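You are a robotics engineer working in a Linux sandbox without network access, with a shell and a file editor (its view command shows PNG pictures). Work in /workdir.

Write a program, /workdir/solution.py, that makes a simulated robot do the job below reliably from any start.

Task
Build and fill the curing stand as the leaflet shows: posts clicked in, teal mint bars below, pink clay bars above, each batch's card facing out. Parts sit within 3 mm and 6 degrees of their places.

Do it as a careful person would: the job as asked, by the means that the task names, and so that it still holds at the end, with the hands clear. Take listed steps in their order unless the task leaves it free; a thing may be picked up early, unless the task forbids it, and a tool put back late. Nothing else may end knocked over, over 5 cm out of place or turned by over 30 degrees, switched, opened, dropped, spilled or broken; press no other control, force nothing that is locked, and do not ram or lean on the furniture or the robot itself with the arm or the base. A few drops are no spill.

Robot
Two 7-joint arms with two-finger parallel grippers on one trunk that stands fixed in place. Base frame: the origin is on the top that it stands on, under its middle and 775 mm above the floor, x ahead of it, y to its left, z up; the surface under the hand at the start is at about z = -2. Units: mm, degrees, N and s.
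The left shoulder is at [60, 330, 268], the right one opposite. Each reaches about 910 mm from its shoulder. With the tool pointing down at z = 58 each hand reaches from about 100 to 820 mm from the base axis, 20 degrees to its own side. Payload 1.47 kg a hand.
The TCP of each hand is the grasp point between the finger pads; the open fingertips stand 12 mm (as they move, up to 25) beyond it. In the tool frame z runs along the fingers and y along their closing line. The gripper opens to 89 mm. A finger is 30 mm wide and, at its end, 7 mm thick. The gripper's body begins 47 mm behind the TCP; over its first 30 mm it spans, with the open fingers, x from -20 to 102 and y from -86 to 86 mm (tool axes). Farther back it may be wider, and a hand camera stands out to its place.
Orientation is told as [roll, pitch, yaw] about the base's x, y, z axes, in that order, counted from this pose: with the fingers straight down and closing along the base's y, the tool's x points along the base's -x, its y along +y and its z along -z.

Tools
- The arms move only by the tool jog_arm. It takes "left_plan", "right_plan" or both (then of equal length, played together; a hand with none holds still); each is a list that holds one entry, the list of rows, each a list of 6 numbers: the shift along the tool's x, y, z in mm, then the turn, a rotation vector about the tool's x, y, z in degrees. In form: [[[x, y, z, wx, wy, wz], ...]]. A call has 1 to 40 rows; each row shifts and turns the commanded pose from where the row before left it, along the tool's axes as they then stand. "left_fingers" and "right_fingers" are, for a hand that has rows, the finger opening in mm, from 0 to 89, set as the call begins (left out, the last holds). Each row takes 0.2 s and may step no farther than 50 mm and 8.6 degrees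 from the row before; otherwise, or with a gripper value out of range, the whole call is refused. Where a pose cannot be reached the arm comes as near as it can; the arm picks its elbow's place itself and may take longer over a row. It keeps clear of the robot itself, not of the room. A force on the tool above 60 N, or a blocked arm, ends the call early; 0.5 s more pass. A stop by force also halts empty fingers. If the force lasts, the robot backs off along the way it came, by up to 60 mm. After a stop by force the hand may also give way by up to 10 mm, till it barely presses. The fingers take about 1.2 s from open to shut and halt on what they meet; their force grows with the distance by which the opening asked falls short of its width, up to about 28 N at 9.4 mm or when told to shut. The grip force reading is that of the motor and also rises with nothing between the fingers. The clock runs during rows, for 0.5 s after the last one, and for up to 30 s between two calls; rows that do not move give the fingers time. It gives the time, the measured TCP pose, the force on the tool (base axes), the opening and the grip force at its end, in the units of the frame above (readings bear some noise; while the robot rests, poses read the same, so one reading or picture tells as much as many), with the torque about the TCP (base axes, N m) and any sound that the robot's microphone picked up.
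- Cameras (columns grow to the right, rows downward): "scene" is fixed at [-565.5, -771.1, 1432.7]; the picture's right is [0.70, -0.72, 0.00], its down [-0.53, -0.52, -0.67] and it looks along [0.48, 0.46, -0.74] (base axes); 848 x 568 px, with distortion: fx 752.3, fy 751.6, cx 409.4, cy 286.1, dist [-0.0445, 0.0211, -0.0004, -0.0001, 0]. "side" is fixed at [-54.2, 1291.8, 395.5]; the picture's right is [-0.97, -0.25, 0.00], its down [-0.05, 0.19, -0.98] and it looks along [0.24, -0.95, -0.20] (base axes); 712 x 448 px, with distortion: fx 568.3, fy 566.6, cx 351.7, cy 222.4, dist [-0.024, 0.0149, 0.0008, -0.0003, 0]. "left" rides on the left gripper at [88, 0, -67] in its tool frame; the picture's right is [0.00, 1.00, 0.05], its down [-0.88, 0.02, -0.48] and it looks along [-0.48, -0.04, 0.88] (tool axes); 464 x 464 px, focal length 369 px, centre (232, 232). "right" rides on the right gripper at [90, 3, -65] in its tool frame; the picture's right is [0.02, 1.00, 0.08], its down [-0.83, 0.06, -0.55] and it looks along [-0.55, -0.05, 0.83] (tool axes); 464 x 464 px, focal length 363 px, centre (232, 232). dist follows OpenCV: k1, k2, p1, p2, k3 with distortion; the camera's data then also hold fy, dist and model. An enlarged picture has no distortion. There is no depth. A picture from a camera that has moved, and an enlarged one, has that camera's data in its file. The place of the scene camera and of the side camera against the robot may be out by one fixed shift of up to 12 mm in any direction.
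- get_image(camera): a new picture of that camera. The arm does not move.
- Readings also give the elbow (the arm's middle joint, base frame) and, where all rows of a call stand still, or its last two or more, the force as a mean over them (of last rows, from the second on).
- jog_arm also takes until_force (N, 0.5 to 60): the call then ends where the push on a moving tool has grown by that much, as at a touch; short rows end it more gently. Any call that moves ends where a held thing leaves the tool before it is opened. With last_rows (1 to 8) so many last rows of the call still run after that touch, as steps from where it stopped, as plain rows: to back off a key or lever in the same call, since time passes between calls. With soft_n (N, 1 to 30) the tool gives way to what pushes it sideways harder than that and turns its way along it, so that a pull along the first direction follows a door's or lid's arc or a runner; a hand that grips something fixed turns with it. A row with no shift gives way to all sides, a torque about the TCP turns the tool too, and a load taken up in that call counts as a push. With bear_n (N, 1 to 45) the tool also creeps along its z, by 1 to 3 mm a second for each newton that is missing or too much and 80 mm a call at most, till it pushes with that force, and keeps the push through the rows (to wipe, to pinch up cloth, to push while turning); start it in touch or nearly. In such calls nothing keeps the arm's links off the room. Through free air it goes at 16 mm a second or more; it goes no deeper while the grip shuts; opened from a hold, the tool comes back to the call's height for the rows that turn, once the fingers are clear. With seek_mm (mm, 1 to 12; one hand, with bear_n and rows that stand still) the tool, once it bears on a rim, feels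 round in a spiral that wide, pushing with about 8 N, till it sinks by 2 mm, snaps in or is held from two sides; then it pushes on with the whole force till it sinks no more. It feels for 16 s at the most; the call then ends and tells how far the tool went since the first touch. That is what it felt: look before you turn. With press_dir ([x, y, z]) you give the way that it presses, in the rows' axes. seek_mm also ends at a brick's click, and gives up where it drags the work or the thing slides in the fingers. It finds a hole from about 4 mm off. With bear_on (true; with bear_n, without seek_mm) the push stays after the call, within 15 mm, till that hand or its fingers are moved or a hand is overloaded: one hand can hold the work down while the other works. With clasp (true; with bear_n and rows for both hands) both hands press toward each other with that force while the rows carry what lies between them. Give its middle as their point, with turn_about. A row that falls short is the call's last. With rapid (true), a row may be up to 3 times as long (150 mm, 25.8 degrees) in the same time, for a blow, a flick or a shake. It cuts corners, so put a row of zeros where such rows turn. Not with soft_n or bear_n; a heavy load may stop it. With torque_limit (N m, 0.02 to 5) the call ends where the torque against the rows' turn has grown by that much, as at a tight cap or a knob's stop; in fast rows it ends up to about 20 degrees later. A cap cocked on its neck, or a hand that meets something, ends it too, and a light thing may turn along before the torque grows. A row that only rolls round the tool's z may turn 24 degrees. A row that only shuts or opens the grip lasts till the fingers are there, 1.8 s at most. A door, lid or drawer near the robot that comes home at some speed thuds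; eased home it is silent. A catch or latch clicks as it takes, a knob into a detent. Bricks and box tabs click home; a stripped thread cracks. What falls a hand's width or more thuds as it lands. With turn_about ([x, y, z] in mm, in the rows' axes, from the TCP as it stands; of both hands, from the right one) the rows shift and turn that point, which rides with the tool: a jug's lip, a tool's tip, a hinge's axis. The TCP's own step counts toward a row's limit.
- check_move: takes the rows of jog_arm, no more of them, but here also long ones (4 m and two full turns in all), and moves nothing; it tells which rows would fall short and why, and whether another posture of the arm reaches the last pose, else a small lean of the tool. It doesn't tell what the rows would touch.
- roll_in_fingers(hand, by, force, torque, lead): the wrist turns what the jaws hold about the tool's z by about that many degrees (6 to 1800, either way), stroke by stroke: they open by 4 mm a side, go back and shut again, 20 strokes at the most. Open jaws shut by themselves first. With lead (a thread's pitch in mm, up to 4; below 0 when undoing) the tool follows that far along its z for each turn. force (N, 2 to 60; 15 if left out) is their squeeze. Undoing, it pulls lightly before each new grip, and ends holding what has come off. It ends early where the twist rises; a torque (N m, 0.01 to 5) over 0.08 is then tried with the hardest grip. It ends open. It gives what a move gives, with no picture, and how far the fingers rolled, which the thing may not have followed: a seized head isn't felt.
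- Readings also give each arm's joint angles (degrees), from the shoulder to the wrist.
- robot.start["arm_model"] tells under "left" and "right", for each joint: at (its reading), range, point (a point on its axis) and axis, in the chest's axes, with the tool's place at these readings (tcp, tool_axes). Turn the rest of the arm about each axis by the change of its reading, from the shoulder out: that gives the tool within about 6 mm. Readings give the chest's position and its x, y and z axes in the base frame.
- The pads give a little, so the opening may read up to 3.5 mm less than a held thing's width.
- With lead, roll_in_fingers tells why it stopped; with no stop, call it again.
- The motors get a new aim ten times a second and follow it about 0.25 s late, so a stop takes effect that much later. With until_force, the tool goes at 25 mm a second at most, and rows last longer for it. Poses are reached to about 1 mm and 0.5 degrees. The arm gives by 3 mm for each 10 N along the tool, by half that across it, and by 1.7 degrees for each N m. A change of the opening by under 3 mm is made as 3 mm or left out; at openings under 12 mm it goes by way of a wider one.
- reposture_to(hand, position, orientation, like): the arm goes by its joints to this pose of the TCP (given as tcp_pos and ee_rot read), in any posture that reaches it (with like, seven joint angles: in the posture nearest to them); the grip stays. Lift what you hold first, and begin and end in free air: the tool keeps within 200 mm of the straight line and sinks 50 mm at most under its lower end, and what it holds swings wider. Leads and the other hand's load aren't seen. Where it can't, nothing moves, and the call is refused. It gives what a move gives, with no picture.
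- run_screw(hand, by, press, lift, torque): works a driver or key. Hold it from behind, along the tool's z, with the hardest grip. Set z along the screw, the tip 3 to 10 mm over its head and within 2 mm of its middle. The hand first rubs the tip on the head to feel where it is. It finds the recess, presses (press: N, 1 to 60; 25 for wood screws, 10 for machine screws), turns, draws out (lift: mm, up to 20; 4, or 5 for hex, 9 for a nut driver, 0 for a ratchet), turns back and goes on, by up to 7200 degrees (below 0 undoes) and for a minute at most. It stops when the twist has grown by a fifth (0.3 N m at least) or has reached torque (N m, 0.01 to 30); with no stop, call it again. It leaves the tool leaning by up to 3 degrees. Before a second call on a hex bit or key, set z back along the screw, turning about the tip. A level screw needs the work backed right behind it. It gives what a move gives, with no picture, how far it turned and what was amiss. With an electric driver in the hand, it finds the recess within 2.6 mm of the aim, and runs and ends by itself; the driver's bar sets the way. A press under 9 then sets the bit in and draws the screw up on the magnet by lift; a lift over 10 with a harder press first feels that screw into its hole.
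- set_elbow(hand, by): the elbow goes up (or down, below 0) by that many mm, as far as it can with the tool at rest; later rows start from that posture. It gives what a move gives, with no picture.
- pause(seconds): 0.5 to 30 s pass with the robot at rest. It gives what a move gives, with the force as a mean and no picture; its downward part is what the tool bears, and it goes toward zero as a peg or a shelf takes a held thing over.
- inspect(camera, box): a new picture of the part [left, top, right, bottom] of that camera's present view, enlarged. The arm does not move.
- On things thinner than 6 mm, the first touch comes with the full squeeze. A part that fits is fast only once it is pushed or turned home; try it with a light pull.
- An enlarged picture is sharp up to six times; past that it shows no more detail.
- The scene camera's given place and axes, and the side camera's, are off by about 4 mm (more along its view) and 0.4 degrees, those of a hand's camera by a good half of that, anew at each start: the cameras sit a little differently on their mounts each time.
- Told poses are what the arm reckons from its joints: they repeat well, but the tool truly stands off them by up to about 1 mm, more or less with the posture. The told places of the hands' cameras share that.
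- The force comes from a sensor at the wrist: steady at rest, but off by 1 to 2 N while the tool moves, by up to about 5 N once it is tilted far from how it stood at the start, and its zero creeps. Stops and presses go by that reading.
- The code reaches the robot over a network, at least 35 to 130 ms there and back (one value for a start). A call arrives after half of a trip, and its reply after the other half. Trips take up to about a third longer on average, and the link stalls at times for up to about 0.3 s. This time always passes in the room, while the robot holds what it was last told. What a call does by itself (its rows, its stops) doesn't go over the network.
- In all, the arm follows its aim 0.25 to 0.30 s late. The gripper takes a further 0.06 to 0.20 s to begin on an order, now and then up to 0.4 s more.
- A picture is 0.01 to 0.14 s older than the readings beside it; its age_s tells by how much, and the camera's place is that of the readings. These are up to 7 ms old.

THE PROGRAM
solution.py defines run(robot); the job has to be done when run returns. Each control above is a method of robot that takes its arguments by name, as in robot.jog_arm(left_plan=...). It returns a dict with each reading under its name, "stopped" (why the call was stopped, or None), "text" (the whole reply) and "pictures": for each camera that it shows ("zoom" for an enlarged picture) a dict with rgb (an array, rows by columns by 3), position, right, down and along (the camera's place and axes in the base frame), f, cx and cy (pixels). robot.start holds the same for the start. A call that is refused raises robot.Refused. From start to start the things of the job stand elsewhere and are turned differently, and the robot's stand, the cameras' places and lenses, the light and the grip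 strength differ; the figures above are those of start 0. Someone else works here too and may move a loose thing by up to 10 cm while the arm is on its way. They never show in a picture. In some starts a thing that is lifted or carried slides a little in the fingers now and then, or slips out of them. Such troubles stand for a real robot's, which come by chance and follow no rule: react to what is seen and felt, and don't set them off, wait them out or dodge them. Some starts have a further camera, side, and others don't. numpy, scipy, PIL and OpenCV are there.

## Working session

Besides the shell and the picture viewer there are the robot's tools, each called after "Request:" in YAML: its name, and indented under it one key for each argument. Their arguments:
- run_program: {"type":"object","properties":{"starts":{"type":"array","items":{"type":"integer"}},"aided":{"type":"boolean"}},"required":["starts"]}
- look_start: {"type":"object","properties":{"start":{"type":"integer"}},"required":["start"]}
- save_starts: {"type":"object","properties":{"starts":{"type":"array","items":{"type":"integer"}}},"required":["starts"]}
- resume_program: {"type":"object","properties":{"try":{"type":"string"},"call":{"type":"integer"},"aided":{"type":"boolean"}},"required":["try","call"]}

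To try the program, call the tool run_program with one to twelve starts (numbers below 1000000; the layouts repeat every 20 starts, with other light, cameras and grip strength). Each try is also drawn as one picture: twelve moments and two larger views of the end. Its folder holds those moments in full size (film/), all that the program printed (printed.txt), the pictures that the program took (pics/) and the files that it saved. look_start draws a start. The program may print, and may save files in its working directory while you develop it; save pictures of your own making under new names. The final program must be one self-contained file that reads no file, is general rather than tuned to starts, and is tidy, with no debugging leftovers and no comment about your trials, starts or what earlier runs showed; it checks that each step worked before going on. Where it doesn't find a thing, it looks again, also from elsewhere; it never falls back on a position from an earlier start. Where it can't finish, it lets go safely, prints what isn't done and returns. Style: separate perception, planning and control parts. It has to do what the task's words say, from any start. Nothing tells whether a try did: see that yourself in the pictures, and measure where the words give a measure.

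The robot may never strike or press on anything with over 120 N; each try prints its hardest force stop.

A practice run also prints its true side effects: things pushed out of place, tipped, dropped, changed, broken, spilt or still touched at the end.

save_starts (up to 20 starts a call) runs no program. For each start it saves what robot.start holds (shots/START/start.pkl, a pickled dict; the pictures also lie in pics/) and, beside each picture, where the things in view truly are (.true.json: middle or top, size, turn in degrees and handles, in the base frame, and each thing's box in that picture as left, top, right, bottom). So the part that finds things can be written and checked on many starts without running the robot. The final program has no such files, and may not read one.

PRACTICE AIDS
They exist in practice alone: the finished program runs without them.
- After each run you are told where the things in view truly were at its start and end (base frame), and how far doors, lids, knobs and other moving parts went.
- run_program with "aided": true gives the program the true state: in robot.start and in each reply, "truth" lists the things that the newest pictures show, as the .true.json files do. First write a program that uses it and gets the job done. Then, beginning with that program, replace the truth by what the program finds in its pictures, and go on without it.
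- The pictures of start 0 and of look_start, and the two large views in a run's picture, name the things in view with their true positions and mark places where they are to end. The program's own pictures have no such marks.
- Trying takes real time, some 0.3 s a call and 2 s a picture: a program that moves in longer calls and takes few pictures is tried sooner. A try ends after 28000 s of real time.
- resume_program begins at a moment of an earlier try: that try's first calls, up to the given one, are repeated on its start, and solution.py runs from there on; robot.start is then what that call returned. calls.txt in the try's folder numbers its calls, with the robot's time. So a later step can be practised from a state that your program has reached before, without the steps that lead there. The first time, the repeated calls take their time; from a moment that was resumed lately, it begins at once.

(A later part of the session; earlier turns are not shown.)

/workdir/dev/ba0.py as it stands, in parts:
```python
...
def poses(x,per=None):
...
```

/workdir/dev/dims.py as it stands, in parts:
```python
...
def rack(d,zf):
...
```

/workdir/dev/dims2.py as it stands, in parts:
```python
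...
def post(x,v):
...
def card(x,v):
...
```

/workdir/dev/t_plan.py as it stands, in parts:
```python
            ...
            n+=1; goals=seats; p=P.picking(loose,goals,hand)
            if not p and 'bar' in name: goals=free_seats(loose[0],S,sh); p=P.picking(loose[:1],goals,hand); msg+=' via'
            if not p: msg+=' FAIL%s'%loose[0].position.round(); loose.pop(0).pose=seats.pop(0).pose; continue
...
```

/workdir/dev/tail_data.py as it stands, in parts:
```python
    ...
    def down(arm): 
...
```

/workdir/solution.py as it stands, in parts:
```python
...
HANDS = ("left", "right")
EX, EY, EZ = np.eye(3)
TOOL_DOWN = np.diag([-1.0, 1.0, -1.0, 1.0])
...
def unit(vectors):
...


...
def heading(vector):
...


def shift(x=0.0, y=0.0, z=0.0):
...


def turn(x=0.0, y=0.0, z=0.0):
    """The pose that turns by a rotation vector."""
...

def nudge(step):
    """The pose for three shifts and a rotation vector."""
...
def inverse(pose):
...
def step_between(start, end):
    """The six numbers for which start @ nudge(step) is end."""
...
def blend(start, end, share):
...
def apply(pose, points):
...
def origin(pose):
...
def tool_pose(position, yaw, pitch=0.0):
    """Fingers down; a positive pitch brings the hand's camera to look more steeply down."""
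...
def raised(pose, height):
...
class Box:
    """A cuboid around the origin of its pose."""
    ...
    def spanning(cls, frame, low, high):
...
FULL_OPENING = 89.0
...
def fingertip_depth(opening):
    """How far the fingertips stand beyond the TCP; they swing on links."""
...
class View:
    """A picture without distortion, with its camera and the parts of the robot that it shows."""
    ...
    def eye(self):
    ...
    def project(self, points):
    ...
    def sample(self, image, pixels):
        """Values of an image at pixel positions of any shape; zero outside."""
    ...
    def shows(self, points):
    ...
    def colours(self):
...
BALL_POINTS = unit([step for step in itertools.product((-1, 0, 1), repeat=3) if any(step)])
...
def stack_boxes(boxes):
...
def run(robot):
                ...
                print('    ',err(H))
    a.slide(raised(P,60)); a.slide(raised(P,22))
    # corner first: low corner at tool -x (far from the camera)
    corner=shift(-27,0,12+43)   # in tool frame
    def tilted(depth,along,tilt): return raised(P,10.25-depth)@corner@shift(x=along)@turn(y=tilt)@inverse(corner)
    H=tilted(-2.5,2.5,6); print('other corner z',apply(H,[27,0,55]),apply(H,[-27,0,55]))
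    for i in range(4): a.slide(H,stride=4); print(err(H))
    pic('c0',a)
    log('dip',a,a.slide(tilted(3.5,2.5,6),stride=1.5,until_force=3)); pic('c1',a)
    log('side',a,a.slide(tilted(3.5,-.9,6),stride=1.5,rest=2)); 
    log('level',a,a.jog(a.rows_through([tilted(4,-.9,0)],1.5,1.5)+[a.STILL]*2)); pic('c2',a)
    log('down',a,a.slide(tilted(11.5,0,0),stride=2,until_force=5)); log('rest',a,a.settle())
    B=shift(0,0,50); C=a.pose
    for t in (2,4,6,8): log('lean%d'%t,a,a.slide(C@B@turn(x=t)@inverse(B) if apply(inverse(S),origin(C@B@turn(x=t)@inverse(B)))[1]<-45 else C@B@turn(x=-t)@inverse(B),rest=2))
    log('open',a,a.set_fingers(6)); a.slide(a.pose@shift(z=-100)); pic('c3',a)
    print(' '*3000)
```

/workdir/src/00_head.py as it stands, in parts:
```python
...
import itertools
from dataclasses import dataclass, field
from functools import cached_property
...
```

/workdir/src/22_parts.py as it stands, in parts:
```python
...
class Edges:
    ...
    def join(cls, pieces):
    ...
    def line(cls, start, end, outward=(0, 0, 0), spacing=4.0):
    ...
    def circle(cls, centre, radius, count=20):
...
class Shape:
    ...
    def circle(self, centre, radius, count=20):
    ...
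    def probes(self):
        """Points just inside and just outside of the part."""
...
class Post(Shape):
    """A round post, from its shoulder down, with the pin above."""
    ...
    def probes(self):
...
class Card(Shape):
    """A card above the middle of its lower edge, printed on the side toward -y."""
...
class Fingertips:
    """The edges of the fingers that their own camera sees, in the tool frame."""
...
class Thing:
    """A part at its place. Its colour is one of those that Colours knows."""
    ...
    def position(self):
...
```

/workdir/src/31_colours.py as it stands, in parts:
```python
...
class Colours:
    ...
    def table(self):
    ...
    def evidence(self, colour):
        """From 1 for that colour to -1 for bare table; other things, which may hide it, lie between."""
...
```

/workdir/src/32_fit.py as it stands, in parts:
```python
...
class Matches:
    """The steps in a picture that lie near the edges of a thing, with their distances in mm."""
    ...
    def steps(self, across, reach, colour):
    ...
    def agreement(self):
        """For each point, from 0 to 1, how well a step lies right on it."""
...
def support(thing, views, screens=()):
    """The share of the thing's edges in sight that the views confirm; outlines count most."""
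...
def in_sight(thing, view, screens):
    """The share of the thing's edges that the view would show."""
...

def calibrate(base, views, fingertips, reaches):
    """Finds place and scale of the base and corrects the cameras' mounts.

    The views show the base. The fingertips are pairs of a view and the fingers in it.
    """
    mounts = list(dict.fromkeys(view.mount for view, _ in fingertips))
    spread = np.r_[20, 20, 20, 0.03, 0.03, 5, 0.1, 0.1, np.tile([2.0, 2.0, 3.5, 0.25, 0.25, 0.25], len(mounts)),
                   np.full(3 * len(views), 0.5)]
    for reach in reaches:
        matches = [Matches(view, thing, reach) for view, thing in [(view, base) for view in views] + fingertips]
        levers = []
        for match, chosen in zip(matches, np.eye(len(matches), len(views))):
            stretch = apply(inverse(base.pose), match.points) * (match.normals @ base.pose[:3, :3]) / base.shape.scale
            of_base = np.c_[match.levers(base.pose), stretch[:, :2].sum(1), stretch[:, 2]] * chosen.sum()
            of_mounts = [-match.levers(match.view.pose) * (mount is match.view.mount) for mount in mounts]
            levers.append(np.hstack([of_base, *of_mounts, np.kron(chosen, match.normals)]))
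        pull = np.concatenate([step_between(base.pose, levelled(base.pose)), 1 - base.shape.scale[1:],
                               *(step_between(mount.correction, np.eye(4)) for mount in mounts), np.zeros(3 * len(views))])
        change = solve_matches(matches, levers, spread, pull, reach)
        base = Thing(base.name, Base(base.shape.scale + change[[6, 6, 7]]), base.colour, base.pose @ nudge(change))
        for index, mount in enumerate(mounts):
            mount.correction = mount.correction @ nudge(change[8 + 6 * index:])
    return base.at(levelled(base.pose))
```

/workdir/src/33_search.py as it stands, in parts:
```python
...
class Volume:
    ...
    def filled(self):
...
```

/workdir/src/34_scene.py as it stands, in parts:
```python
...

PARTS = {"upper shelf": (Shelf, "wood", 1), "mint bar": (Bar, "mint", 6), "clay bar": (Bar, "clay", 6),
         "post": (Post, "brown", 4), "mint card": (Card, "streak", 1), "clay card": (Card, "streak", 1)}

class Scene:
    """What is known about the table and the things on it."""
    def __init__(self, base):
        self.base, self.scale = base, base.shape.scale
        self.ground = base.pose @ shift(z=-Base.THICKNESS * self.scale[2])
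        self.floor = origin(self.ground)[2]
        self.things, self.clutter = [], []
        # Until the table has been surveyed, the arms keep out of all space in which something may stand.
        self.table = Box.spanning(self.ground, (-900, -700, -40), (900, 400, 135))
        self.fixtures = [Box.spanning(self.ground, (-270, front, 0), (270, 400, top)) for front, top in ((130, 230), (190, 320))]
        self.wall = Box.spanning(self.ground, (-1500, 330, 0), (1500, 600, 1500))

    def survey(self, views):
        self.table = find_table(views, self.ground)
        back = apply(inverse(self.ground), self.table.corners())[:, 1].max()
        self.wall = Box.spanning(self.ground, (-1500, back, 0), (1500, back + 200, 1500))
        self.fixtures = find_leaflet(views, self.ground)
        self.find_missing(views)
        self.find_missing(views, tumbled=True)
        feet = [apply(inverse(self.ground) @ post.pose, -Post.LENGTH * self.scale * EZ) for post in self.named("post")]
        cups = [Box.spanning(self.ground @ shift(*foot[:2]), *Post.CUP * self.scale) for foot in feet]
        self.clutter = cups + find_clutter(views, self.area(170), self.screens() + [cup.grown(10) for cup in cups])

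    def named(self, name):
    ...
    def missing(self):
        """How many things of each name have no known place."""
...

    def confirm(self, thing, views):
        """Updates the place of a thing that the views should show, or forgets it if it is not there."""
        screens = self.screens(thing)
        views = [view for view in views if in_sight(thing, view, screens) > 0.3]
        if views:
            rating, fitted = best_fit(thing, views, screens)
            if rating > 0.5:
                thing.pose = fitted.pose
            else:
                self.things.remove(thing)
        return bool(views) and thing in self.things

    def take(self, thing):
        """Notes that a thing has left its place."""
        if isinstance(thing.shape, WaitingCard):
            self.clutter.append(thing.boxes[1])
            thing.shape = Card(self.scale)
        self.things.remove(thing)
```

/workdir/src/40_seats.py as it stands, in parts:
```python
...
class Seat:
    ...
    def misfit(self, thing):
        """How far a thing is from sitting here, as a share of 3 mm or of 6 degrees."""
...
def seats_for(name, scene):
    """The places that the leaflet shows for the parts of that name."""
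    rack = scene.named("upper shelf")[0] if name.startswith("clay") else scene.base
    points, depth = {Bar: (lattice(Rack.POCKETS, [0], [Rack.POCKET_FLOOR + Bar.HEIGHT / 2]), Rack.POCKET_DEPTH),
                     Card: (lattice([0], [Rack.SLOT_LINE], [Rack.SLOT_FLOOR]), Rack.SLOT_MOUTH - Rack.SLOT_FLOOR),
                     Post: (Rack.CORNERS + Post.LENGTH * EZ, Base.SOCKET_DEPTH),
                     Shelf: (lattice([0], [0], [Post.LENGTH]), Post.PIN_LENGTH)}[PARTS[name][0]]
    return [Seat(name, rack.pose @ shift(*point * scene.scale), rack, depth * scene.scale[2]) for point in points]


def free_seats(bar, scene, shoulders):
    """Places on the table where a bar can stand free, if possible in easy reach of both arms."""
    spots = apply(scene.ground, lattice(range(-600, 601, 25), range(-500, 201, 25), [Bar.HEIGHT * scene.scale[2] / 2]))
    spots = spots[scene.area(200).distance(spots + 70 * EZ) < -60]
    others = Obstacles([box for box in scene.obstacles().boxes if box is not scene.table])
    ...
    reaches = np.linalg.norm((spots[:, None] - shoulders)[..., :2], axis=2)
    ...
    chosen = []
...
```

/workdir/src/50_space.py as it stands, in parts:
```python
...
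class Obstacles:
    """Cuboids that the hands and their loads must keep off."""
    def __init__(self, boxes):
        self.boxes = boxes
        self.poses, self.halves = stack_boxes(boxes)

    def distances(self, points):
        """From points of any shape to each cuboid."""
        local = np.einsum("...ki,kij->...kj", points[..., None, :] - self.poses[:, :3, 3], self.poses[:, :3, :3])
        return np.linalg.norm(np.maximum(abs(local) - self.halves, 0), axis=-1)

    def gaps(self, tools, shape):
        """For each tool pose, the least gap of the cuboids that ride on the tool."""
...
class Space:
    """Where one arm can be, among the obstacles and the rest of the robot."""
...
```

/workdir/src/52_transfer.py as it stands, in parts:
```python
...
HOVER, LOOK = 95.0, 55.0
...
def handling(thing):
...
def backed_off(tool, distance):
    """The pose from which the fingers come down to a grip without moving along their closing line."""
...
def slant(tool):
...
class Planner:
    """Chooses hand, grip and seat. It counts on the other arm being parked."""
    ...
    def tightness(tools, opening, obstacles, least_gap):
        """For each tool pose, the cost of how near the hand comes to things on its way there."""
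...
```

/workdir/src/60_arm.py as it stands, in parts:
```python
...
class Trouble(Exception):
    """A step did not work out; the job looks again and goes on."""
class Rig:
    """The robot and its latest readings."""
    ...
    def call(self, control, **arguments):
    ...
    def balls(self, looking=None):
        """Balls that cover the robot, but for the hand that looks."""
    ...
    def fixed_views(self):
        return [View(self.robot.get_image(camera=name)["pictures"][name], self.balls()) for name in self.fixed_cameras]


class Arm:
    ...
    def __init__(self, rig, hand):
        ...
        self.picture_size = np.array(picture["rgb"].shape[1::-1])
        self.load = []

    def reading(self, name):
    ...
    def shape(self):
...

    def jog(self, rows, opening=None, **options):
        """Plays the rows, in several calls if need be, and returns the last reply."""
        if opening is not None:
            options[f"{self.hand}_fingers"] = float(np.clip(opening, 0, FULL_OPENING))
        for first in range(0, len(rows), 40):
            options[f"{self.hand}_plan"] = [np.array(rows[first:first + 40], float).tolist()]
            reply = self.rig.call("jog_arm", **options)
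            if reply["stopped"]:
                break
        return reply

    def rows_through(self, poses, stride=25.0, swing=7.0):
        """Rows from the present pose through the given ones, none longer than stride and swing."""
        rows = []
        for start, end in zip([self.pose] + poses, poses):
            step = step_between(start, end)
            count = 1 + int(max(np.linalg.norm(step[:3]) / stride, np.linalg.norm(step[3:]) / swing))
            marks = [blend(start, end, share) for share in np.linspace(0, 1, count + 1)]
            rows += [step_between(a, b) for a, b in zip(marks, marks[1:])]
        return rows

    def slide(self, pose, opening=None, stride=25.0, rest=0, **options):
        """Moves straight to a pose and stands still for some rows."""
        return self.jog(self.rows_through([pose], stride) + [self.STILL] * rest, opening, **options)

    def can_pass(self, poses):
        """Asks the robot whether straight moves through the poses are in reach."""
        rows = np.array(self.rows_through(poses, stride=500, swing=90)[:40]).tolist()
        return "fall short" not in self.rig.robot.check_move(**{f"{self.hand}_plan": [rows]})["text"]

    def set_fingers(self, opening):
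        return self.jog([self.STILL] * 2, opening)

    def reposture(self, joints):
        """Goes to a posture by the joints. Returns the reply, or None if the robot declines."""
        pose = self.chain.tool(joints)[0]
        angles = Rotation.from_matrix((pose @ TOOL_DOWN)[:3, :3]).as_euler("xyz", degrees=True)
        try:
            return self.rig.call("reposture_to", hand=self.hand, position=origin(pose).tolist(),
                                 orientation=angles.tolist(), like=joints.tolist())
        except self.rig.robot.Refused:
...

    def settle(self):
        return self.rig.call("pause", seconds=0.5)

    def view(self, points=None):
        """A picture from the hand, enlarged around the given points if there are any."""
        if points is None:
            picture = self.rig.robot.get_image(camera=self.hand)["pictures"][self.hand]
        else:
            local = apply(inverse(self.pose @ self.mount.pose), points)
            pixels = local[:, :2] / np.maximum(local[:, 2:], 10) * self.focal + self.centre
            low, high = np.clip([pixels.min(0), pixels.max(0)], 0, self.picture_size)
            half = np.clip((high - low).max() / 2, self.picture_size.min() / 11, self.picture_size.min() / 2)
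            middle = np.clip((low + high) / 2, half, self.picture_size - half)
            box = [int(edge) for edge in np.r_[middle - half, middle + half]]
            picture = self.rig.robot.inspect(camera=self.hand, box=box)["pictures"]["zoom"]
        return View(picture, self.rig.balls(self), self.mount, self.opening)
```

```bash
cd /workdir && python3 - <<'EOF'
p='src/50_space.py'; s=open(p).read()
s=s.replace('''        self.poses, self.halves = stack_boxes(boxes)

    def distances''','''        self.poses, self.halves = stack_boxes(boxes)
        self.axes = self.poses[:, :3, :3].transpose(2, 1, 0).astype(np.float32, order="C")
        self.middles = np.einsum("jik,ki->jk", self.axes, self.poses[:, :3, 3]).astype(np.float32)

    def distances''')
s=s.replace('''        local = np.einsum("...ki,kij->...kj", points[..., None, :] - self.poses[:, :3, 3], self.poses[:, :3, :3])
        return np.linalg.norm(np.maximum(abs(local) - self.halves, 0), axis=-1)
''','''        flat = points.reshape(-1, 3).astype(np.float32)
        squares = sum(np.maximum(abs(flat @ axes - middles) - halves, 0) ** 2
                      for axes, middles, halves in zip(self.axes, self.middles, self.halves.T.astype(np.float32)))
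        return np.sqrt(squares).reshape(*points.shape[:-1], len(self.boxes))
''')
open(p,'w').write(s)

p='src/60_arm.py'; s=open(p).read()
s=s.replace("        self.load = []\n","        self.aim, self.load = self.pose, []\n")
a=s.index("    def jog("); b=s.index("    def settle")
s=s[:a]+'''    def jog(self, rows, opening=None, **options):
        """Plays the rows, in several calls if need be, and returns the last reply."""
        if opening is not None:
            options[f"{self.hand}_fingers"] = float(np.clip(opening, 0, FULL_OPENING))
        for first in range(0, len(rows), 40):
            options[f"{self.hand}_plan"] = [np.array(rows[first:first + 40], float).tolist()]
            reply = self.rig.call("jog_arm", **options)
            if reply["stopped"]:
                break
        for row in rows:
            self.aim = self.aim @ nudge(row)
        if reply["stopped"] or "bear_n" in options or "soft_n" in options or not self.is_at(self.aim, 6.0):
            self.aim = self.pose
        return reply

    def is_at(self, pose, within):
        return abs(step_between(pose, self.pose)).max() < within

    def rows_through(self, poses, stride=25.0, swing=7.0):
        """Rows from the commanded pose through the given ones, none longer than stride and swing."""
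        rows = []
        for start, end in zip([self.aim] + poses, poses):
            step = step_between(start, end)
            count = 1 + int(max(np.linalg.norm(step[:3]) / stride, np.linalg.norm(step[3:]) / swing))
            marks = [blend(start, end, share) for share in np.linspace(0, 1, count + 1)]
            rows += [step_between(a, b) for a, b in zip(marks, marks[1:])]
        return rows

    def slide(self, pose, opening=None, stride=25.0, swing=7.0, rest=0, **options):
        """Moves straight to a pose and stands still for some rows."""
        return self.jog(self.rows_through([pose], stride, swing) + [self.STILL] * rest, opening, **options)

    def trim(self, pose, points, within):
        """Shifts sideways until the points that ride on the tool are where the pose puts them."""
        for _ in range(6):
            error = (apply(self.pose, points) - apply(pose, points)).mean(0) * [1, 1, 0]
            if np.linalg.norm(error) < within:
                break
            aim = shift(*-0.5 * error) @ self.aim
            self.jog(self.rows_through([raised(aim, 1.5), aim]))

    def set_fingers(self, opening):
        return self.jog([self.STILL] * 2, opening)

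    def reposture(self, joints):
        """Goes to a posture by the joints. Returns the reply, or None if the robot declines."""
        pose = self.chain.tool(joints)[0]
        angles = Rotation.from_matrix((pose @ TOOL_DOWN)[:3, :3]).as_euler("xyz", degrees=True)
        try:
            reply = self.rig.call("reposture_to", hand=self.hand, position=origin(pose).tolist(),
                                  orientation=angles.tolist(), like=joints.tolist())
        except self.rig.robot.Refused:
            return None
        self.aim = pose if not reply["stopped"] and self.is_at(pose, 6.0) else self.pose
        return reply

'''+s[b:]
s=s.replace('''    def view(self, points=None):
        """A picture from the hand, enlarged around the given points if there are any."""
        if points is None:
            picture = self.rig.robot.get_image(camera=self.hand)["pictures"][self.hand]
        else:
''','''    def picture(self, points=None):
        """A picture from the hand, enlarged around the given points if there are any."""
        if points is None:
            return self.rig.robot.get_image(camera=self.hand)["pictures"][self.hand]
''')
a=s.index("            local = apply(inverse(self.pose @ self.mount.pose)")
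body=s[a:s.index("        return View(picture, self.rig.balls(self)")]
s=s[:a]+''.join(l[4:]+'\n' for l in body.splitlines()).replace("picture = self.rig.robot.inspect","return self.rig.robot.inspect")+'''
    def view(self, points=None):
        return View(self.picture(points), self.rig.balls(self), self.mount, self.opening)

    def fingertip_views(self):
        """Enlarged pictures of each fingertip at two openings, each with the fingers that it shows."""
        pairs = []
        for opening in (30.0, FULL_OPENING):
            self.set_fingers(opening)
            for side in (1, -1):
                tip = [0, side * (opening / 2 + 3), fingertip_depth(opening) - 8]
                view = View(self.picture(apply(self.pose, tip + 20 * BALL_POINTS)), [], self.mount)
                pairs.append((view, Thing("fingers", Fingertips(self.opening), "", view.tool)))
        return pairs


'''
open(p,'w').write(s)

p='src/34_scene.py'; s=open(p).read()
s=s.replace("self.things, self.clutter = [], []","self.things, self.seated, self.clutter = [], [], []")
a=s.index("    def confirm"); b=s.index("    def take")
s=s[:a]+'''    def confirm(self, thing, views):
        """Updates the place of a thing that the views should show, or forgets it if it is not there."""
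        screens = self.screens(thing)
        views = [view for view in views if in_sight(thing, view, screens) > 0.3]
        if not views:
            return False
        rating, fitted = best_fit(thing, views, screens)
        if thing in self.seated:
            moved = rating > 0.6 and abs(step_between(thing.pose, fitted.pose)[:5] / [4, 4, 4, 10, 10]).max() > 1
            if not moved and (rating > 0.3 or presence(thing, views) > 0):
                return True
            self.seated.remove(thing)
        if rating > 0.5:
            thing.pose = fitted.pose
        else:
            self.lose(thing)
        return rating > 0.5

    def lose(self, thing):
        self.things.remove(thing)
        self.last_seen = thing.position

'''+s[b:]
s=s.replace("        # Until the table","        self.last_seen = None\n        # Until the table")
s=s.replace('''            thing.shape = Card(self.scale)
        self.things.remove(thing)''','''            thing.shape = Card(self.scale)
        self.lose(thing)''')
open(p,'w').write(s)

p='src/32_fit.py'; s=open(p).read()
s=s.replace('''def calibrate(base''','''def presence(thing, views):
    """From 1, where the views show the thing's colour at its place, to -1 for bare table."""
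    points = apply(thing.pose, thing.shape.probes[0])
    return np.mean([view.sample(view.colours.evidence(thing.colour) * view.clear, view.project(points)) for view in views])


def calibrate(base''')
open(p,'w').write(s)
EOF
cat > src/62_pilot.py <<'EOF'
class Pilot:
    """Moves one arm at a time through free space, with the other one parked."""

    def __init__(self, rig):
        self.rig = rig
        self.scene = self.planner = None

    def adopt(self, scene):
        self.scene = scene
        self.planner = Planner(scene, {arm.hand: arm.chain for arm in self.rig.arms})

    def space(self, arm):
        other = self.rig.other(arm)
        obstacles = self.scene.obstacles() if self.scene else UNSEEN_ROOM
        return Space(arm.chain, obstacles, other.chain.body(other.joints), arm.load)

    def travel(self, arm, posture):
        if abs(posture - arm.joints).max() < 1:
            return
        route = self.space(arm).route(arm.joints, posture, arm.shape)
        if route is None:
            raise Trouble(f"the {arm.hand} arm has no free way")
        for joints in route:
            self.swing(arm, joints)

    def swing(self, arm, joints, halvings=2):
        """Turns all joints evenly; a way that the robot declines is gone in parts."""
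        reply = arm.reposture(joints)
        if reply is None and halvings:
            for part in ((arm.joints + joints) / 2, joints):
                self.swing(arm, part, halvings - 1)
        elif reply is None or reply["stopped"]:
            raise Trouble(f"the {arm.hand} arm stopped on its way")

    def park(self, arm):
        self.travel(arm, self.planner.parked[arm.hand])

    def face(self, arm, target, distance, angles):
        """Turns the hand's camera on a target from one of several directions, each a heading and a slant."""
        space, sight, options = self.space(arm), unit([0, -0.15, 1]), []
        along = arm.mount.pose[:3, :3] @ sight
        for yaw, lean in angles:
            pose = tool_pose([0, 0, 0], yaw, heading([along[2], -along[0]]) - lean)
            pose = shift(*target - apply(pose @ arm.mount.pose, distance * sight)) @ pose
            if space.obstacles.gaps(pose, arm.shape)[0] > 15:
                posture, cost = space.posture([pose], arm.joints)
                options += [(cost + abs(lean - angles[0][1]) / 10, posture)] if posture is not None else []
        for _, posture in sorted(options, key=lambda option: option[0])[:3]:
            with suppress(Trouble):
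                self.travel(arm, posture)
                arm.set_fingers(FULL_OPENING)
                return True
        return False


UNSEEN_ROOM = Obstacles([Box.spanning(np.eye(4), (-1500, -1500, -40), (1500, 1500, 180))])
FROM_ABOVE = list(itertools.product(range(0, 360, 45), (0, 22)))


class Lookout:
    """Takes the pictures from which the scene is known."""
    SURVEY_SPOTS = np.array([(170, -270, 0), (170, 20, 0), (380, 200, 0), (480, 40, 0), (450, -250, 0)], float)

    def __init__(self, pilot):
        self.pilot, self.rig = pilot, pilot.rig
        self.sides = dict(zip(self.rig.arms, (-1, 1)))
        self.chance = np.random.default_rng(0)

    def get_to_know(self):
        """Finds and measures the base, corrects the cameras on it and surveys the table."""
        base, views, fingertips = self.find_base()
        self.pilot.adopt(Scene(base))
        wide, close = views + self.survey_views(), []
        for turned in (0, 35, -35):
            for arm in self.rig.arms:
                self.study_base(arm, turned, wide, close)
            measured = calibrate(calibrate(base, wide, fingertips, (10, 6, 3)), wide + close, fingertips, (3, 1.5, 1))
            if all(support(measured, [view for view in close if view.mount is arm.mount]) > 0.6 for arm in self.rig.arms):
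                scene = Scene(measured)
                scene.survey(wide)
                self.pilot.adopt(scene)
                return scene
            for arm in self.rig.arms:
                arm.mount.correction = np.eye(4)
        raise Trouble("the base could not be measured")

    def find_base(self):
        views, fingertips = [], []
        for ahead, aside, yaw in ((400, 130, 25), (330, 300, 0), (480, 200, 45)):
            for arm, side in self.sides.items():
                if self.pilot.face(arm, np.array([ahead, -side * aside, 0]), 600, [(side * yaw, 16)]):
                    views.append(arm.view())
            fingertips = fingertips or [pair for arm in self.rig.arms for pair in arm.fingertip_views()]
            base = find_base(views)
            if base:
                return calibrate(base, views, fingertips, (10, 6, 3, 1.5)), views, fingertips
        raise Trouble("the base is not in sight")

    def study_base(self, arm, turned, wide, close):
        """Adds views of the whole base and of both of its ends from several sides."""
        ground = self.pilot.scene.ground
        self.pilot.park(self.rig.other(arm))
        for around, lean in ((20, 25), (90, 30), (160, 0), (90, -20)):
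            yaw = heading(ground[:3, 1]) + self.sides[arm] * around + turned
            if self.pilot.face(arm, apply(ground, 20 * EZ), 410, [(yaw + extra, lean) for extra in (0, 20, -20)]):
                wide.append(arm.view())
                close += [arm.view(apply(ground, [end, 0, 20]) + 60 * BALL_POINTS) for end in (-150, 150)]

    def survey_views(self, scatter=0.0):
        views = []
        for arm, side in self.sides.items():
            self.pilot.park(self.rig.other(arm))
            for spot in self.SURVEY_SPOTS * [side, 1, 1]:
                target = apply(self.pilot.scene.ground, spot + self.chance.uniform(-scatter, scatter, 3) * [1, 1, 0])
                if self.pilot.face(arm, target, 520, FROM_ABOVE):
                    views.append(arm.view())
        return views

    def views_around(self, point):
        """Views of a place from up to four sides."""
        views, first = [], self.chance.uniform(0, 90)
        for arm in sorted(self.rig.arms, key=lambda arm: abs(np.linalg.norm((point - arm.chain.shoulder)[:2]) - 380)):
            for yaw in first + np.arange(0, 360, 90) if len(views) < 3 else []:
                self.pilot.park(self.rig.other(arm))
                if self.pilot.face(arm, point, 430, [(yaw, 20), (yaw + 180, -20), (yaw + 30, 12)]):
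                    views.append(arm.view())
        return views

    def look_around(self, point):
        scene = self.pilot.scene
        point = np.r_[point[:2], scene.floor + 40]
        self.update(self.views_around(point), point)

    def find_missing(self):
        """Looks where something was last seen, and then all over the table from new places."""
        scene = self.pilot.scene
        if scene.last_seen is not None:
            self.look_around(scene.last_seen)
        if scene.missing():
            self.update(self.survey_views(scatter=70), None)

    def update(self, views, around):
        scene = self.pilot.scene
        for thing in list(scene.things):
            if around is None or np.linalg.norm((thing.position - around)[:2]) < 200:
                scene.confirm(thing, views)
        for tumbled in (False, True) if views else ():
            scene.find_missing(views, around, tumbled)


EOF
cat > src/64_fitting.py <<'EOF'
# ======================================================================================
# Control: putting a held part into its seat
# ======================================================================================

def height_over(arm, tool):
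    return origin(arm.pose)[2] - origin(tool)[2]


def clicked(reply):
    return any(sound in line for line in reply["text"].splitlines() if line.startswith("heard") for sound in ("snap", "click"))


def touch_down(arm, tool, depth, foot, within):
    """Lowers the held part until it meets something, and tells how far that is above its seat."""
    above = raised(tool, depth + 6)
    if not arm.slide(above, stride=5, until_force=5)["stopped"]:
        arm.trim(above, foot, within)
        arm.slide(raised(arm.aim, -depth - 11), stride=1.5, until_force=4)
    return height_over(arm, tool)


def seat_bar(arm, bar, held, tool, depth):
    return touch_down(arm, tool, depth, [origin(held)], 0.9) < 3.5


def seat_post(arm, post, held, tool, depth):
    """Sticks the post into its socket, where it may still have to be pressed home."""
    foot = apply(held, [-Post.LENGTH * post.shape.scale * EZ])
    if depth - 5 < touch_down(arm, tool, depth, foot, 0.8) < depth + 5:
        arm.jog([arm.STILL] * 3, bear_n=8, seek_mm=4, press_dir=(-arm.pose[2, :3]).tolist())
    return height_over(arm, tool) < depth - 6


def seat_shelf(arm, shelf, held, tool, depth):
    height = touch_down(arm, tool, depth, [origin(held)], 0.6)
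    if 2 < height < depth - 4:
        arm.slide(raised(arm.aim, -height - 3), stride=1.5, until_force=10, soft_n=3)
    return height_over(arm, tool) < 4


def seat_card(arm, card, held, tool, depth):
    """Dips one corner into the slot, slides it to the slot's end, and swings the rest in."""
    goal = tool @ held
    end = np.sign(held[0, 0])
    corner = shift(x=-end * Card.WIDTH / 2 * card.shape.scale[0])

    def pose(sunk, inward, tilt, aside):
        return goal @ shift(end * inward, aside, depth - sunk) @ corner @ turn(y=-end * tilt) @ inverse(held @ corner)

    for aside in (0.0, 0.9, -0.9, 1.8, -1.8):
        arm.slide(pose(-4, 3, 6, aside), stride=5, swing=2, until_force=4)
        arm.trim(pose(-4, 3, 6, aside), [origin(held @ corner)], 0.4)
        drift = arm.aim @ inverse(pose(-4, 3, 6, aside))
        if not arm.slide(drift @ pose(4, 3, 6, aside), stride=1.5, until_force=3)["stopped"]:
            arm.jog(arm.rows_through([drift @ pose(4, -1.2, 6, aside), drift @ pose(4.5, -1.2, 0, aside)], 1.5, 1.5))
            arm.slide(drift @ pose(depth + 4, 0, 0, aside), stride=1.5, until_force=5)
            return height_over(arm, tool) < 3.5
    return False


SEATING = {Bar: seat_bar, Post: seat_post, Shelf: seat_shelf, Card: seat_card}


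EOF
cat > src/70_job.py <<'EOF'
# ======================================================================================
# Control: the job
# ======================================================================================

STEPS = ("mint bar", "mint card", "post", "upper shelf", "clay bar", "clay card")
STEADY = np.array([0.8, 0.3, 0.8, 0.3, 0.8, 0.3])
SLID = np.array([8.0, 0.3, 8.0, 0.3, 15.0, 0.3])
ARM_ERROR = np.array([0.8, 0.8, 0.1, 0.02, 0.02, 0.15])


class Transfer:
    """Takes one thing with one arm and sets it down."""

    def __init__(self, pilot, picking):
        self.pilot, self.scene, self.planner = pilot, pilot.scene, pilot.planner
        self.arm = pilot.rig.arms[HANDS.index(picking.hand)]
        self.picking, self.thing, self.width = picking, picking.thing, picking.width
        self.held = inverse(picking.reach.tool) @ self.thing.pose

    def take(self):
        arm, thing, scene = self.arm, self.thing, self.scene
        opening = min(self.width + 2 * handling(thing).taking, FULL_OPENING)
        self.pilot.park(self.pilot.rig.other(arm))
        self.pilot.travel(arm, self.picking.reach.posture)
        arm.set_fingers(opening)
        view = arm.view()
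        for other in [other for other in scene.things if np.linalg.norm(other.position - thing.position) < 110]:
            if other not in scene.seated:
                scene.confirm(other, [view])
        if scene.missing():
            raise Trouble(f"things are not as they were around the {thing.name}")
        tool = thing.pose @ inverse(self.held)
        if not np.isfinite(self.planner.tightness([tool], opening, scene.obstacles(thing), 0.0)[0]):
            raise Trouble(f"there is no room for that grip on the {thing.name}")
        arm.slide(backed_off(tool, LOOK + 10))
        if arm.slide(tool, stride=5, until_force=6)["stopped"] or not self.grip(tool):
            arm.set_fingers(opening)
            arm.slide(backed_off(arm.aim, HOVER))
            scene.lose(thing)
            raise Trouble(f"the fingers did not get hold of the {thing.name}")
        scene.take(thing)
        self.hold(inverse(nudge(step_between(tool, arm.pose) * [1, 0, 1, 0, 1, 0])) @ self.held)
        arm.slide(backed_off(arm.aim, 20), stride=5)
        arm.slide(backed_off(tool, HOVER), stride=15)
        self.feel()

    def grip(self, tool):
        self.arm.set_fingers(0)
        return abs(self.arm.opening - self.width + 1) < 4

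    def hold(self, held):
        self.held = held
        self.arm.load = self.thing.at(held).boxes

    def feel(self):
        if self.arm.opening < self.width - 5:
            self.dropped()

    def dropped(self):
        self.arm.load = []
        self.scene.last_seen = origin(self.arm.pose)
        raise Trouble(f"the {self.thing.name} slipped out of the fingers")

    def check_hold(self, view):
        """Sees how the thing sits in the fingers, and tells whether that is about as before."""
        pads = view.tool @ shift(z=fingertip_depth(self.width) - 10)
        rating, fitted = best_fit(self.thing.at(view.tool @ self.held), [view], self.scene.screens(), (STEADY, SLID), pads)
        change = step_between(self.held, inverse(view.tool) @ fitted.pose)
        self.hold(inverse(view.tool) @ fitted.pose)
        return abs(change).max() < 3

    def put(self, seats):
        """Brings the thing into one of the seats and tells how, or gives None if it does not go in."""
        arm, thing = self.arm, self.thing
        for _ in range(4):
            placing = self.planner.placing(arm.hand, thing, self.held, self.width, seats)
            if placing is None:
                break
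            try:
                self.pilot.travel(arm, placing.reach.posture)
                arm.slide(backed_off(placing.reach.tool, LOOK), stride=12, rest=1)
            finally:
                self.feel()
            view, seat = arm.view(), placing.seat
            if self.check_hold(view):
                goal = placing.goal
                if seat.rack:
                    screens = self.scene.screens(seat.rack) + thing.at(view.tool @ self.held).screens
                    seen = fit(seat.rack, [view], ARM_ERROR, shift(*origin(goal)), (2.5, 1.5), screens)
                    goal = seen.pose @ inverse(seat.rack.pose) @ goal
                if SEATING[type(thing.shape)](arm, thing, self.held, goal @ inverse(self.held), seat.depth):
                    self.feel()
                    return placing
            arm.slide(raised(arm.aim, HOVER - height_over(arm, placing.reach.tool)), stride=10)
        return None

    def leave(self, placing):
        arm, thing = self.arm, self.thing
        arm.set_fingers(self.width + 2 * handling(thing).leaving)
        arm.load, thing.pose = [], placing.goal
        self.scene.things.append(thing)
        arm.slide(backed_off(arm.aim, 35), stride=8)
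        arm.slide(backed_off(arm.aim, HOVER - 35), rest=1)
        self.scene.confirm(thing, [arm.view()])


class Job:
    """Works through the leaflet's steps."""
    MOST_TROUBLES = 10

    def __init__(self, robot):
        self.rig = Rig(robot)
        self.pilot = Pilot(self.rig)
        self.lookout = Lookout(self.pilot)
        self.scene, self.busy_hand = None, HANDS[1]

    def left_to_do(self):
        seated = [thing.name for thing in self.scene.seated] if self.scene else []
        return {name: PARTS[name][2] - seated.count(name) for name in STEPS if seated.count(name) < PARTS[name][2]}

    def work(self):
        self.scene = self.lookout.get_to_know()
        troubles, fewest = 0, np.inf
        while self.left_to_do() and troubles < self.MOST_TROUBLES:
            try:
                if self.scene.missing():
                    self.lookout.find_missing()
                self.advance(next(iter(self.left_to_do())), troubles)
            except Trouble as trouble:
                print(f"Looking again: {trouble}.")
            left = sum(self.left_to_do().values())
            troubles, fewest = (0, left) if left < fewest else (troubles + 1, fewest)

    def advance(self, name, troubles):
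        """Brings one more part of that name to its seat, or nearer to that."""
        scene, planner = self.scene, self.pilot.planner
        seats = [seat for seat in seats_for(name, scene)
                 if not any(thing.name == name and seat.misfit(thing) < 3 for thing in scene.seated)]
        loose = [thing for thing in scene.named(name) if thing not in scene.seated]
        for thing, seat in itertools.product(loose, seats):
            if seat.misfit(thing) < 1:
                return self.finish(thing, seat)
        whim = 0.7 * max(troubles - 1, 0)
        picking = planner.picking(loose, seats, self.busy_hand, whim)
        if picking:
            return self.transfer(picking, seats)
        bars = [thing for thing in scene.things if isinstance(thing.shape, Bar) and thing not in scene.seated]
        distances = [min((np.linalg.norm(bar.position - thing.position) for thing in loose), default=np.inf) for bar in bars]
        for distance, bar in sorted(zip(distances, bars), key=lambda entry: entry[0]):
            spots = planner.free_seats(bar) if distance < 220 else []
            picking = spots and planner.picking([bar], spots, self.busy_hand, whim)
            if picking:
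                return self.transfer(picking, spots)
        for thing in loose[:1]:
            scene.lose(thing)
        raise Trouble(f"there is no way to take the {name}")

    def transfer(self, picking, seats):
        self.busy_hand = picking.hand
        transfer = Transfer(self.pilot, picking)
        transfer.take()
        placing = transfer.put(seats) or transfer.put(seats)
        transfer.leave(placing)

    def finish(self, thing, seat):
        if isinstance(thing.shape, Post):
            self.press_home(thing)
        self.scene.seated.append(thing)

    def press_home(self, post):
        """Presses on the post's pin with the shut fingertips until it clicks."""
        arm = self.rig.arms[HANDS.index(self.busy_hand)]
        top = apply(post.pose, Post.PIN_LENGTH * self.scene.scale * EZ)
        tool = tool_pose(top + fingertip_depth(0) * EZ, heading(-arm.pose[:3, 0]))
        arm.set_fingers(0)
        arm.slide(raised(tool, 8))
        for force in (20, 42):
            reply = arm.slide(raised(tool, -20), stride=1.5, until_force=force)
            arm.slide(raised(tool, 8))
            if clicked(reply):
                break
        arm.slide(raised(tool, 50))


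def run(robot):
    job = Job(robot)
    try:
        job.work()
    except Trouble as trouble:
        print(f"Stopping: {trouble}.")
    for arm in job.rig.arms:
        job.pilot.park(arm)
    left = job.left_to_do()
    print("Not done: " + ", ".join(f"{count} x {name}" for name, count in left.items()) if left else "The stand is built and filled.")
EOF
python3 - <<'EOF'
p='/workdir/src/00_head.py'; s=open(p).read()
s=s.replace("from dataclasses","from contextlib import suppress\nfrom dataclasses"); open(p,'w').write(s)
p='/workdir/src/40_seats.py'; s=open(p).read()
a=s.index("def free_seats"); f=s[a:].rstrip('\n'); open(p,'w').write(s[:a])
f=f.replace("def free_seats(bar, scene, shoulders):","def free_seats(self, bar):").replace('both arms."""\n','both arms."""\n    scene, shoulders = self.scene, np.array([chain.shoulder for chain in self.chains.values()])\n')
p='/workdir/src/52_transfer.py'; s=open(p).read().rstrip('\n')+'\n\n'+''.join('    '+l+'\n' for l in f.splitlines())+'\n\n'; open(p,'w').write(s)
p='/workdir/dev/t_plan.py'; s=open(p).read().replace("free_seats(loose[0],S,sh)","P.free_seats(loose[0])"); open(p,'w').write(s)
EOF
cat > dev/tail_log.py <<'EOF'


import pickle, time, traceback, sys as _sys
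np.set_printoptions(precision=1, suppress=True, linewidth=200)
_run = run
_S = {'n': 0, 'truth': [], 'calls': 0}
def _overlay(v, things, screens=()):
    im = v.rgb.copy()
    for t in things:
        m = Matches(v, t, 1.5, screens)
        for q, a in zip(m.pixels, m.agreement()): cv2.circle(im, tuple((q*8).round().astype(int)), 8, (255,255,0) if a > .5 else (255,0,255), -1, cv2.LINE_AA, 3)
    return im
def _dump(v):
    return {k: x for k, x in v.__dict__.items() if k not in ('clear', 'smooth', 'colours', 'mount')} | {'mount': (v.mount.told, v.mount.correction)}
def _thing(t): return (t.name, type(t.shape).__name__, t.shape.scale, t.colour, t.pose)
def run(robot):
    g = globals(); t0 = time.time()
    for n in ('get_image', 'inspect', 'jog_arm', 'reposture_to', 'pause'):
        def w(f, n=n):
            def h(**k):
                _S['calls'] += 1
                try: r = f(**k)
                except robot.Refused as e:
                    print('   REFUSED', n, str(e)[:200]); raise
                if 'truth' in r and n in ('get_image', 'inspect'): _S['truth'] = r['truth']
                if 'time' in r: _S['t'] = r['time']
                hd = [l for l in r['text'].split('\n') if l.startswith('heard')]
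                if hd or (r.get('stopped') and 'as much as was asked' not in r['stopped']): print('   !!', n, _S['calls'], r.get('stopped'), hd)
                if 'seek_mm' in k: print('   seek', [l for l in r['text'].split('\n') if not l.startswith(('left', 'right', 'time', 'chest'))])
                return r
            return h
        setattr(robot, n, w(getattr(robot, n)))
    bf = g['best_fit']
    def best_fit(thing, views, screens, *a):
        r, f = bf(thing, views, screens, *a); who = _sys._getframe(1).f_code.co_name
        if who != 'search':
            who2 = _sys._getframe(2).f_code.co_name; e = ''
            tt = [x for x in _S['truth'] if thing.name.replace(' bar', ' soap') in x['name']]
            if tt and len(views) == 1:
                c = apply(f.pose, np.array({'upper shelf': [0,-8,10.5], 'post': [0,0,-40.5]}.get(f.name, [0,0,21*('card' in f.name)]))*f.shape.scale)
                x = min(tt, key=lambda x: np.linalg.norm(c-x['centre'])); e = 'err %s tilt %s' % (c-x['centre'], x['tilt'])
            _S['n'] += 1
            print('   fit%d' % _S['n'], who2, thing.name, len(views), '%.2f' % r, step_between(thing.pose, f.pose), e)
            if len(views) == 1:
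                cv2.imwrite('f%03d.jpg' % _S['n'], _overlay(views[0], [f], screens)[:, :, ::-1])
                pickle.dump((_dump(views[0]), _thing(thing), [(b.pose, b.size) for b in screens], a), open('f%03d.pkl' % _S['n'], 'wb'))
        return r, f
    g['best_fit'] = best_fit
    ft = g['fit']
    def fit(thing, views, spread, *a, **k):
        f = ft(thing, views, spread, *a, **k)
        if spread is ARM_ERROR: print('   rack', step_between(thing.pose, f.pose), '%.2f' % support(f, views, a[-1]))
        return f
    g['fit'] = fit
    def wrapm(cls, n, before=None, after=None):
        f = getattr(cls, n)
        def h(self, *a, **k):
            if before: before(self, *a, **k)
            r = f(self, *a, **k)
            if after: after(self, r, *a, **k)
            return r
        setattr(cls, n, h)
    wrapm(Transfer, 'take', lambda s: print('TAKE', s.thing.name, s.arm.hand, s.thing.position.round(), 'w%.0f slant %.0f cost %.1f' % (s.width, slant(s.picking.reach.tool), s.picking.cost), 'call', _S['calls'], 't', _S['t'], 'real %.0f' % (time.time()-t0)))
    def sl(s, r, pose, *a, **k):
        if 'until_force' in k and r['stopped']: print('   touch', _sys._getframe(2).f_code.co_name, 'rest', (origin(s.pose)-origin(pose)), 'F', s.force, 'w', s.opening)
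        elif not s.is_at(pose, 2.5): print('   OFF', _sys._getframe(2).f_code.co_name, step_between(pose, s.pose), s.joints, s.force)
    wrapm(Arm, 'slide', None, sl)
    for k, f in list(SEATING.items()):
        def h(arm, thing, held, tool, depth, *a, f=f):
            r = f(arm, thing, held, tool, depth, *a); print('   seat', r, step_between(tool, arm.pose), 'F', arm.force); return r
        SEATING[k] = h
    def fm(s, r, views, around=None, tumbled=False):
        print('  searched', len(views), around, tumbled, 'missing', s.missing())
        if not tumbled and (s.missing() or around is not None or _S.get('sv')):
            _S['n'] += 1; print('  saved s%03d' % _S['n'])
            pickle.dump(([_dump(v) for v in views], _thing(s.base), [_thing(t) for t in s.things], around, [[(b.pose, b.size) for b in x] for x in ([s.table, s.wall], s.fixtures, s.clutter)]), open('s%03d.pkl' % _S['n'], 'wb'))
        _S['sv'] = 1
    wrapm(Scene, 'find_missing', None, fm)
    wrapm(Lookout, 'get_to_know', None, lambda s, sc: print('SCENE', sc.scale.round(3).tolist(), sc.base.position, [step_between(np.eye(4), a.mount.correction) for a in s.rig.arms], len(sc.clutter), 'real %.0f' % (time.time()-t0)))
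    try: _run(robot)
    except Exception: traceback.print_exc(file=_sys.stdout)
    print('END t', _S['t'], 'real %.0f' % (time.time()-t0), 'cpu %.0f' % time.process_time())
    print(' ' * 3000)
EOF
cat > mk.sh <<'EOF'
#!/bin/sh
cd /workdir; cat src/*.py ${1:+dev/$1} > solution.py; python3 -c "import solution"
EOF
chmod +x mk.sh; ./mk.sh tail_log.py; (python3 dev/t_plan.py 0 1 2 3 4 5 6 7 8 9 > /tmp/a.txt 2>&1 &) ; timeout 450 python3 dev/t_plan.py 10 11 12 13 14 15 16 17 18 19 34 > /tmp/b.txt 2>&1; cat /tmp/a.txt /tmp/b.txt
```

```text
0  | r22 r62 r62:10>10(7) r62:10>10 l22:20>20(9) via r22:30>30(8) l62 | l1 | l14 l14 r14 r14 | r35 | r62 l22 l62 l22 l62:20>20(11) via l22:20>20(6) l62 | r1 14s
1  | l25 l71 l25:10>10(8) r71:10>10 r71:20>20(9) r71:20>20(9) | l2 | l16 l16 r16 r16 | r24 | r25 l25 l71 l71:10>10 r71:10>10 r71:10>10 | r2 6s
2  | l25 l70:10>10 l70:10>10 r25 r70:10>10 r70:10>10(7) | l2 | l16 l16 r16 r16 | r24 | r70 r70 r70 l70 l70 l25:10>10(7) | r2 5s
3  | l23 r23 r66 r66 r23:10>10(8) r23 | r2 | r15 r15 r15 l15 | l22(7) | l66 r66 r66 r23 r66 r66 | r2 6s
4  | l60 l21 r60 l60 l60 l60:30>30(10) | l1 | l13 l13 l13 l13 | l20 | l21 l60 l60 l60 r21 l60:10>10(7) | l1 9s
5  | l64 l23 l23 l64 l64:20>20(7) l64:20>21(9) | l1 | l14 l14 l14 r14 | r36(6) | r23 l23 l64 l23:10>10 l64:20>20(10) l64:10>10(5) | l1 7s
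6  | l22 r22 l63:10>10 l22:20>20(8) l63:20>20(10) l63:20>20(8) | l1 | l14 l14 r14 r14 | r21 | r22 r63 r22 r22:10>10 l63(6) r63:20>20(10) | r1 8s
7  | l24 l69 l69 r24 r69 l69:10>10 | l2 | l15 l15 r15 r15 | r39 | r24 r69 l24 l69:10>10 l69 l24:30>30(10) | r2 6s
8  | l26 l26(6) l73 l26:10>10(8) r73:10>10(5) l73 | l2 | l16 l16 r16 r16:10>11 | r25 | r26 r73 l73 l73 l73:10>10(6) l26:66>24(14) | r2 6s
9  | l26 l73 l73 l26:20>20(7) r73:20>20(9) r26 | l2 | l16 l16 r16 r16 | r41:10>10(5) | r73 r73 r26 r73 r73 r73 | r2 6s
10  | l25 r25 r72 r25:20>20(7) r72:10>10(5) l72:30>30(14) | l2 | l16 l16 r16 r16 | r24 | l72 l72:10>10 l72 l72:10>10 l25:20>20(8) r72:20>20(5) | r2 7s
11  | l25 l71 l71 l71 l25:10>10(7) l71 | l2 | l16 l16 l16 r16 | l40 | l25 l71 l71 r25 r71:10>10 l25:10>10(9) | r2 5s
12  | l23 l65 l65 l23:10>10 l65 r65 | l1 | l14 l14 r14 r14 | r37 | r23 l65 l65 r23:10>10(6) r65:10>10 r65:20>20 | r1 6s
13  | l67 r24 r67 r24:10>10 r67:10>10 r67:10>10(7) | FAIL[200. 272.  -0.] | l15 l15 r15 r15 | r23 | r24 r24 r67 l67 l24:20>20(9) r24 | r2 6s
14  | l24 l24 l69 r69(6) via l69:20>70(14) r24:30>30(13) via l69:20>70(11) l69:30>30(11) | l2 | l15 l15 l15 r15 | r23 | r24 r24 r24 l24:10>10 l69:20>20(10) l69:10>10 | l2 11s
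15  | l24 r69 r24 r69 l69 l69 | l2 | l15 l15 r15 r15 | r23 | r69 l69 l69 l69 r69:20>20(11) r24:20>20(11) | r2 8s
16  | r25 r72 r25 r72 r72:20>20(7) via FAIL[ 834. -255.   25.] | r2:10>10(10) | r16 l16 r16 r16 | r41 | r72 r72 l72 r72:10>10 r72:30>30(7) l72:20>20(11) | r2:10>9(7) 8s
17  | l24 l69 l69 l69 l69 l69:10>10 | l2 | l15 l15 r15 r15 | r39 | r69 l69 l69 l69 r69 r69:20>20(11) | r2 6s
18  | l24 r24 r24 r69:10>10(6) r69 r69:30>30(13) | l2 | l15 l15 r15 r15 | r23 | r69 r69 l69 r24:10>10 r24 r69:10>10(7) | r2 6s
19  | r24 r69 r69 r24 r69 r69 | r2 | r15 r15 r15 l15 | r23 | r69 r69 l24 r69(6) r69:10>10 r24:10>10(7) | r2 6s
34  | l24 l69 l24 l69 r69(5) via l69:20>70(14) r24:30>30(12) | l2 | l15 l15 l15 r15 | r23 | r24 r69 r24 l69:10>10 l69:20>20 l69:20>20(11) | l2 9s
```

Request:
run_program:
  starts: [1]
  aided: true

```text
start 1: the program ran to its end; ended at 792 s after 505 calls; force stops 0; side effects: none; picture: runs/013_start1/film.png
truly, at the start (base frame, mm): upper shelf middle [123.0, 1.0, 3.0], turned -96.0 degrees; mint soap bar middle [186.0, 247.0, 21.0], turned -71.0 degrees; mint soap bar middle [213.0, -384.0, 21.0], turned 105.0 degrees; mint soap bar middle [369.0, 450.0, 21.0], turned 1.0 degrees; mint soap bar middle [217.0, 403.0, 21.0], turned -87.0 degrees; mint soap bar middle [330.0, 152.0, 21.0], turned 18.0 degrees; mint soap bar middle [401.0, -286.0, 21.0], turned -161.0 degrees; mint card middle [470.0, 444.0, 19.0], turned -92.0 degrees; clay soap bar middle [320.0, 33.0, 21.0], turned -17.0 degrees; clay soap bar middle [520.0, 540.0, 21.0], turned 49.0 degrees; clay soap bar middle [305.0, -374.0, 21.0], turned -30.0 degrees; clay soap bar middle [404.0, 261.0, 21.0], turned 76.0 degrees; clay soap bar middle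 [287.0, -50.0, 21.0], turned -36.0 degrees; clay soap bar middle [572.0, -246.0, 21.0], turned 48.0 degrees; clay card middle [440.0, -393.0, 19.0], turned -92.0 degrees; shelf post middle [507.0, 281.0, 60.0], turned -92.0 degrees
truly, at the end (base frame, mm): upper shelf middle [437.0, 26.0, 125.0], turned -92.0 degrees; mint soap bar middle [443.0, -42.0, 49.0], turned -92.0 degrees; mint soap bar middle [446.0, 47.0, 49.0], turned -92.0 degrees; mint soap bar middle [447.0, 93.0, 49.0], turned 88.0 degrees; mint soap bar middle [445.0, 3.0, 49.0], turned 88.0 degrees; mint soap bar middle [448.0, 138.0, 49.0], turned -92.0 degrees; mint soap bar middle [442.0, -87.0, 49.0], turned 88.0 degrees; mint card middle [393.0, 27.0, 34.0], turned -92.0 degrees; clay soap bar middle [446.0, 2.0, 157.0], turned 88.0 degrees; clay soap bar middle [448.0, 93.0, 157.0], turned -92.0 degrees; clay soap bar middle [443.0, -43.0, 157.0], turned -92.0 degrees; clay soap bar middle [447.0, 47.0, 157.0], turned 88.0 degrees; clay soap bar middle [449.0, 138.0, 157.0], turned 88.0 degrees; clay soap bar middle [441.0, -88.0, 157.0], turned -92.0 degrees; clay card middle [394.0, 28.0, 141.0], turned -92.0 degrees; shelf post middle [481.0, 178.0, 71.0], turned 8.0 degrees
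```

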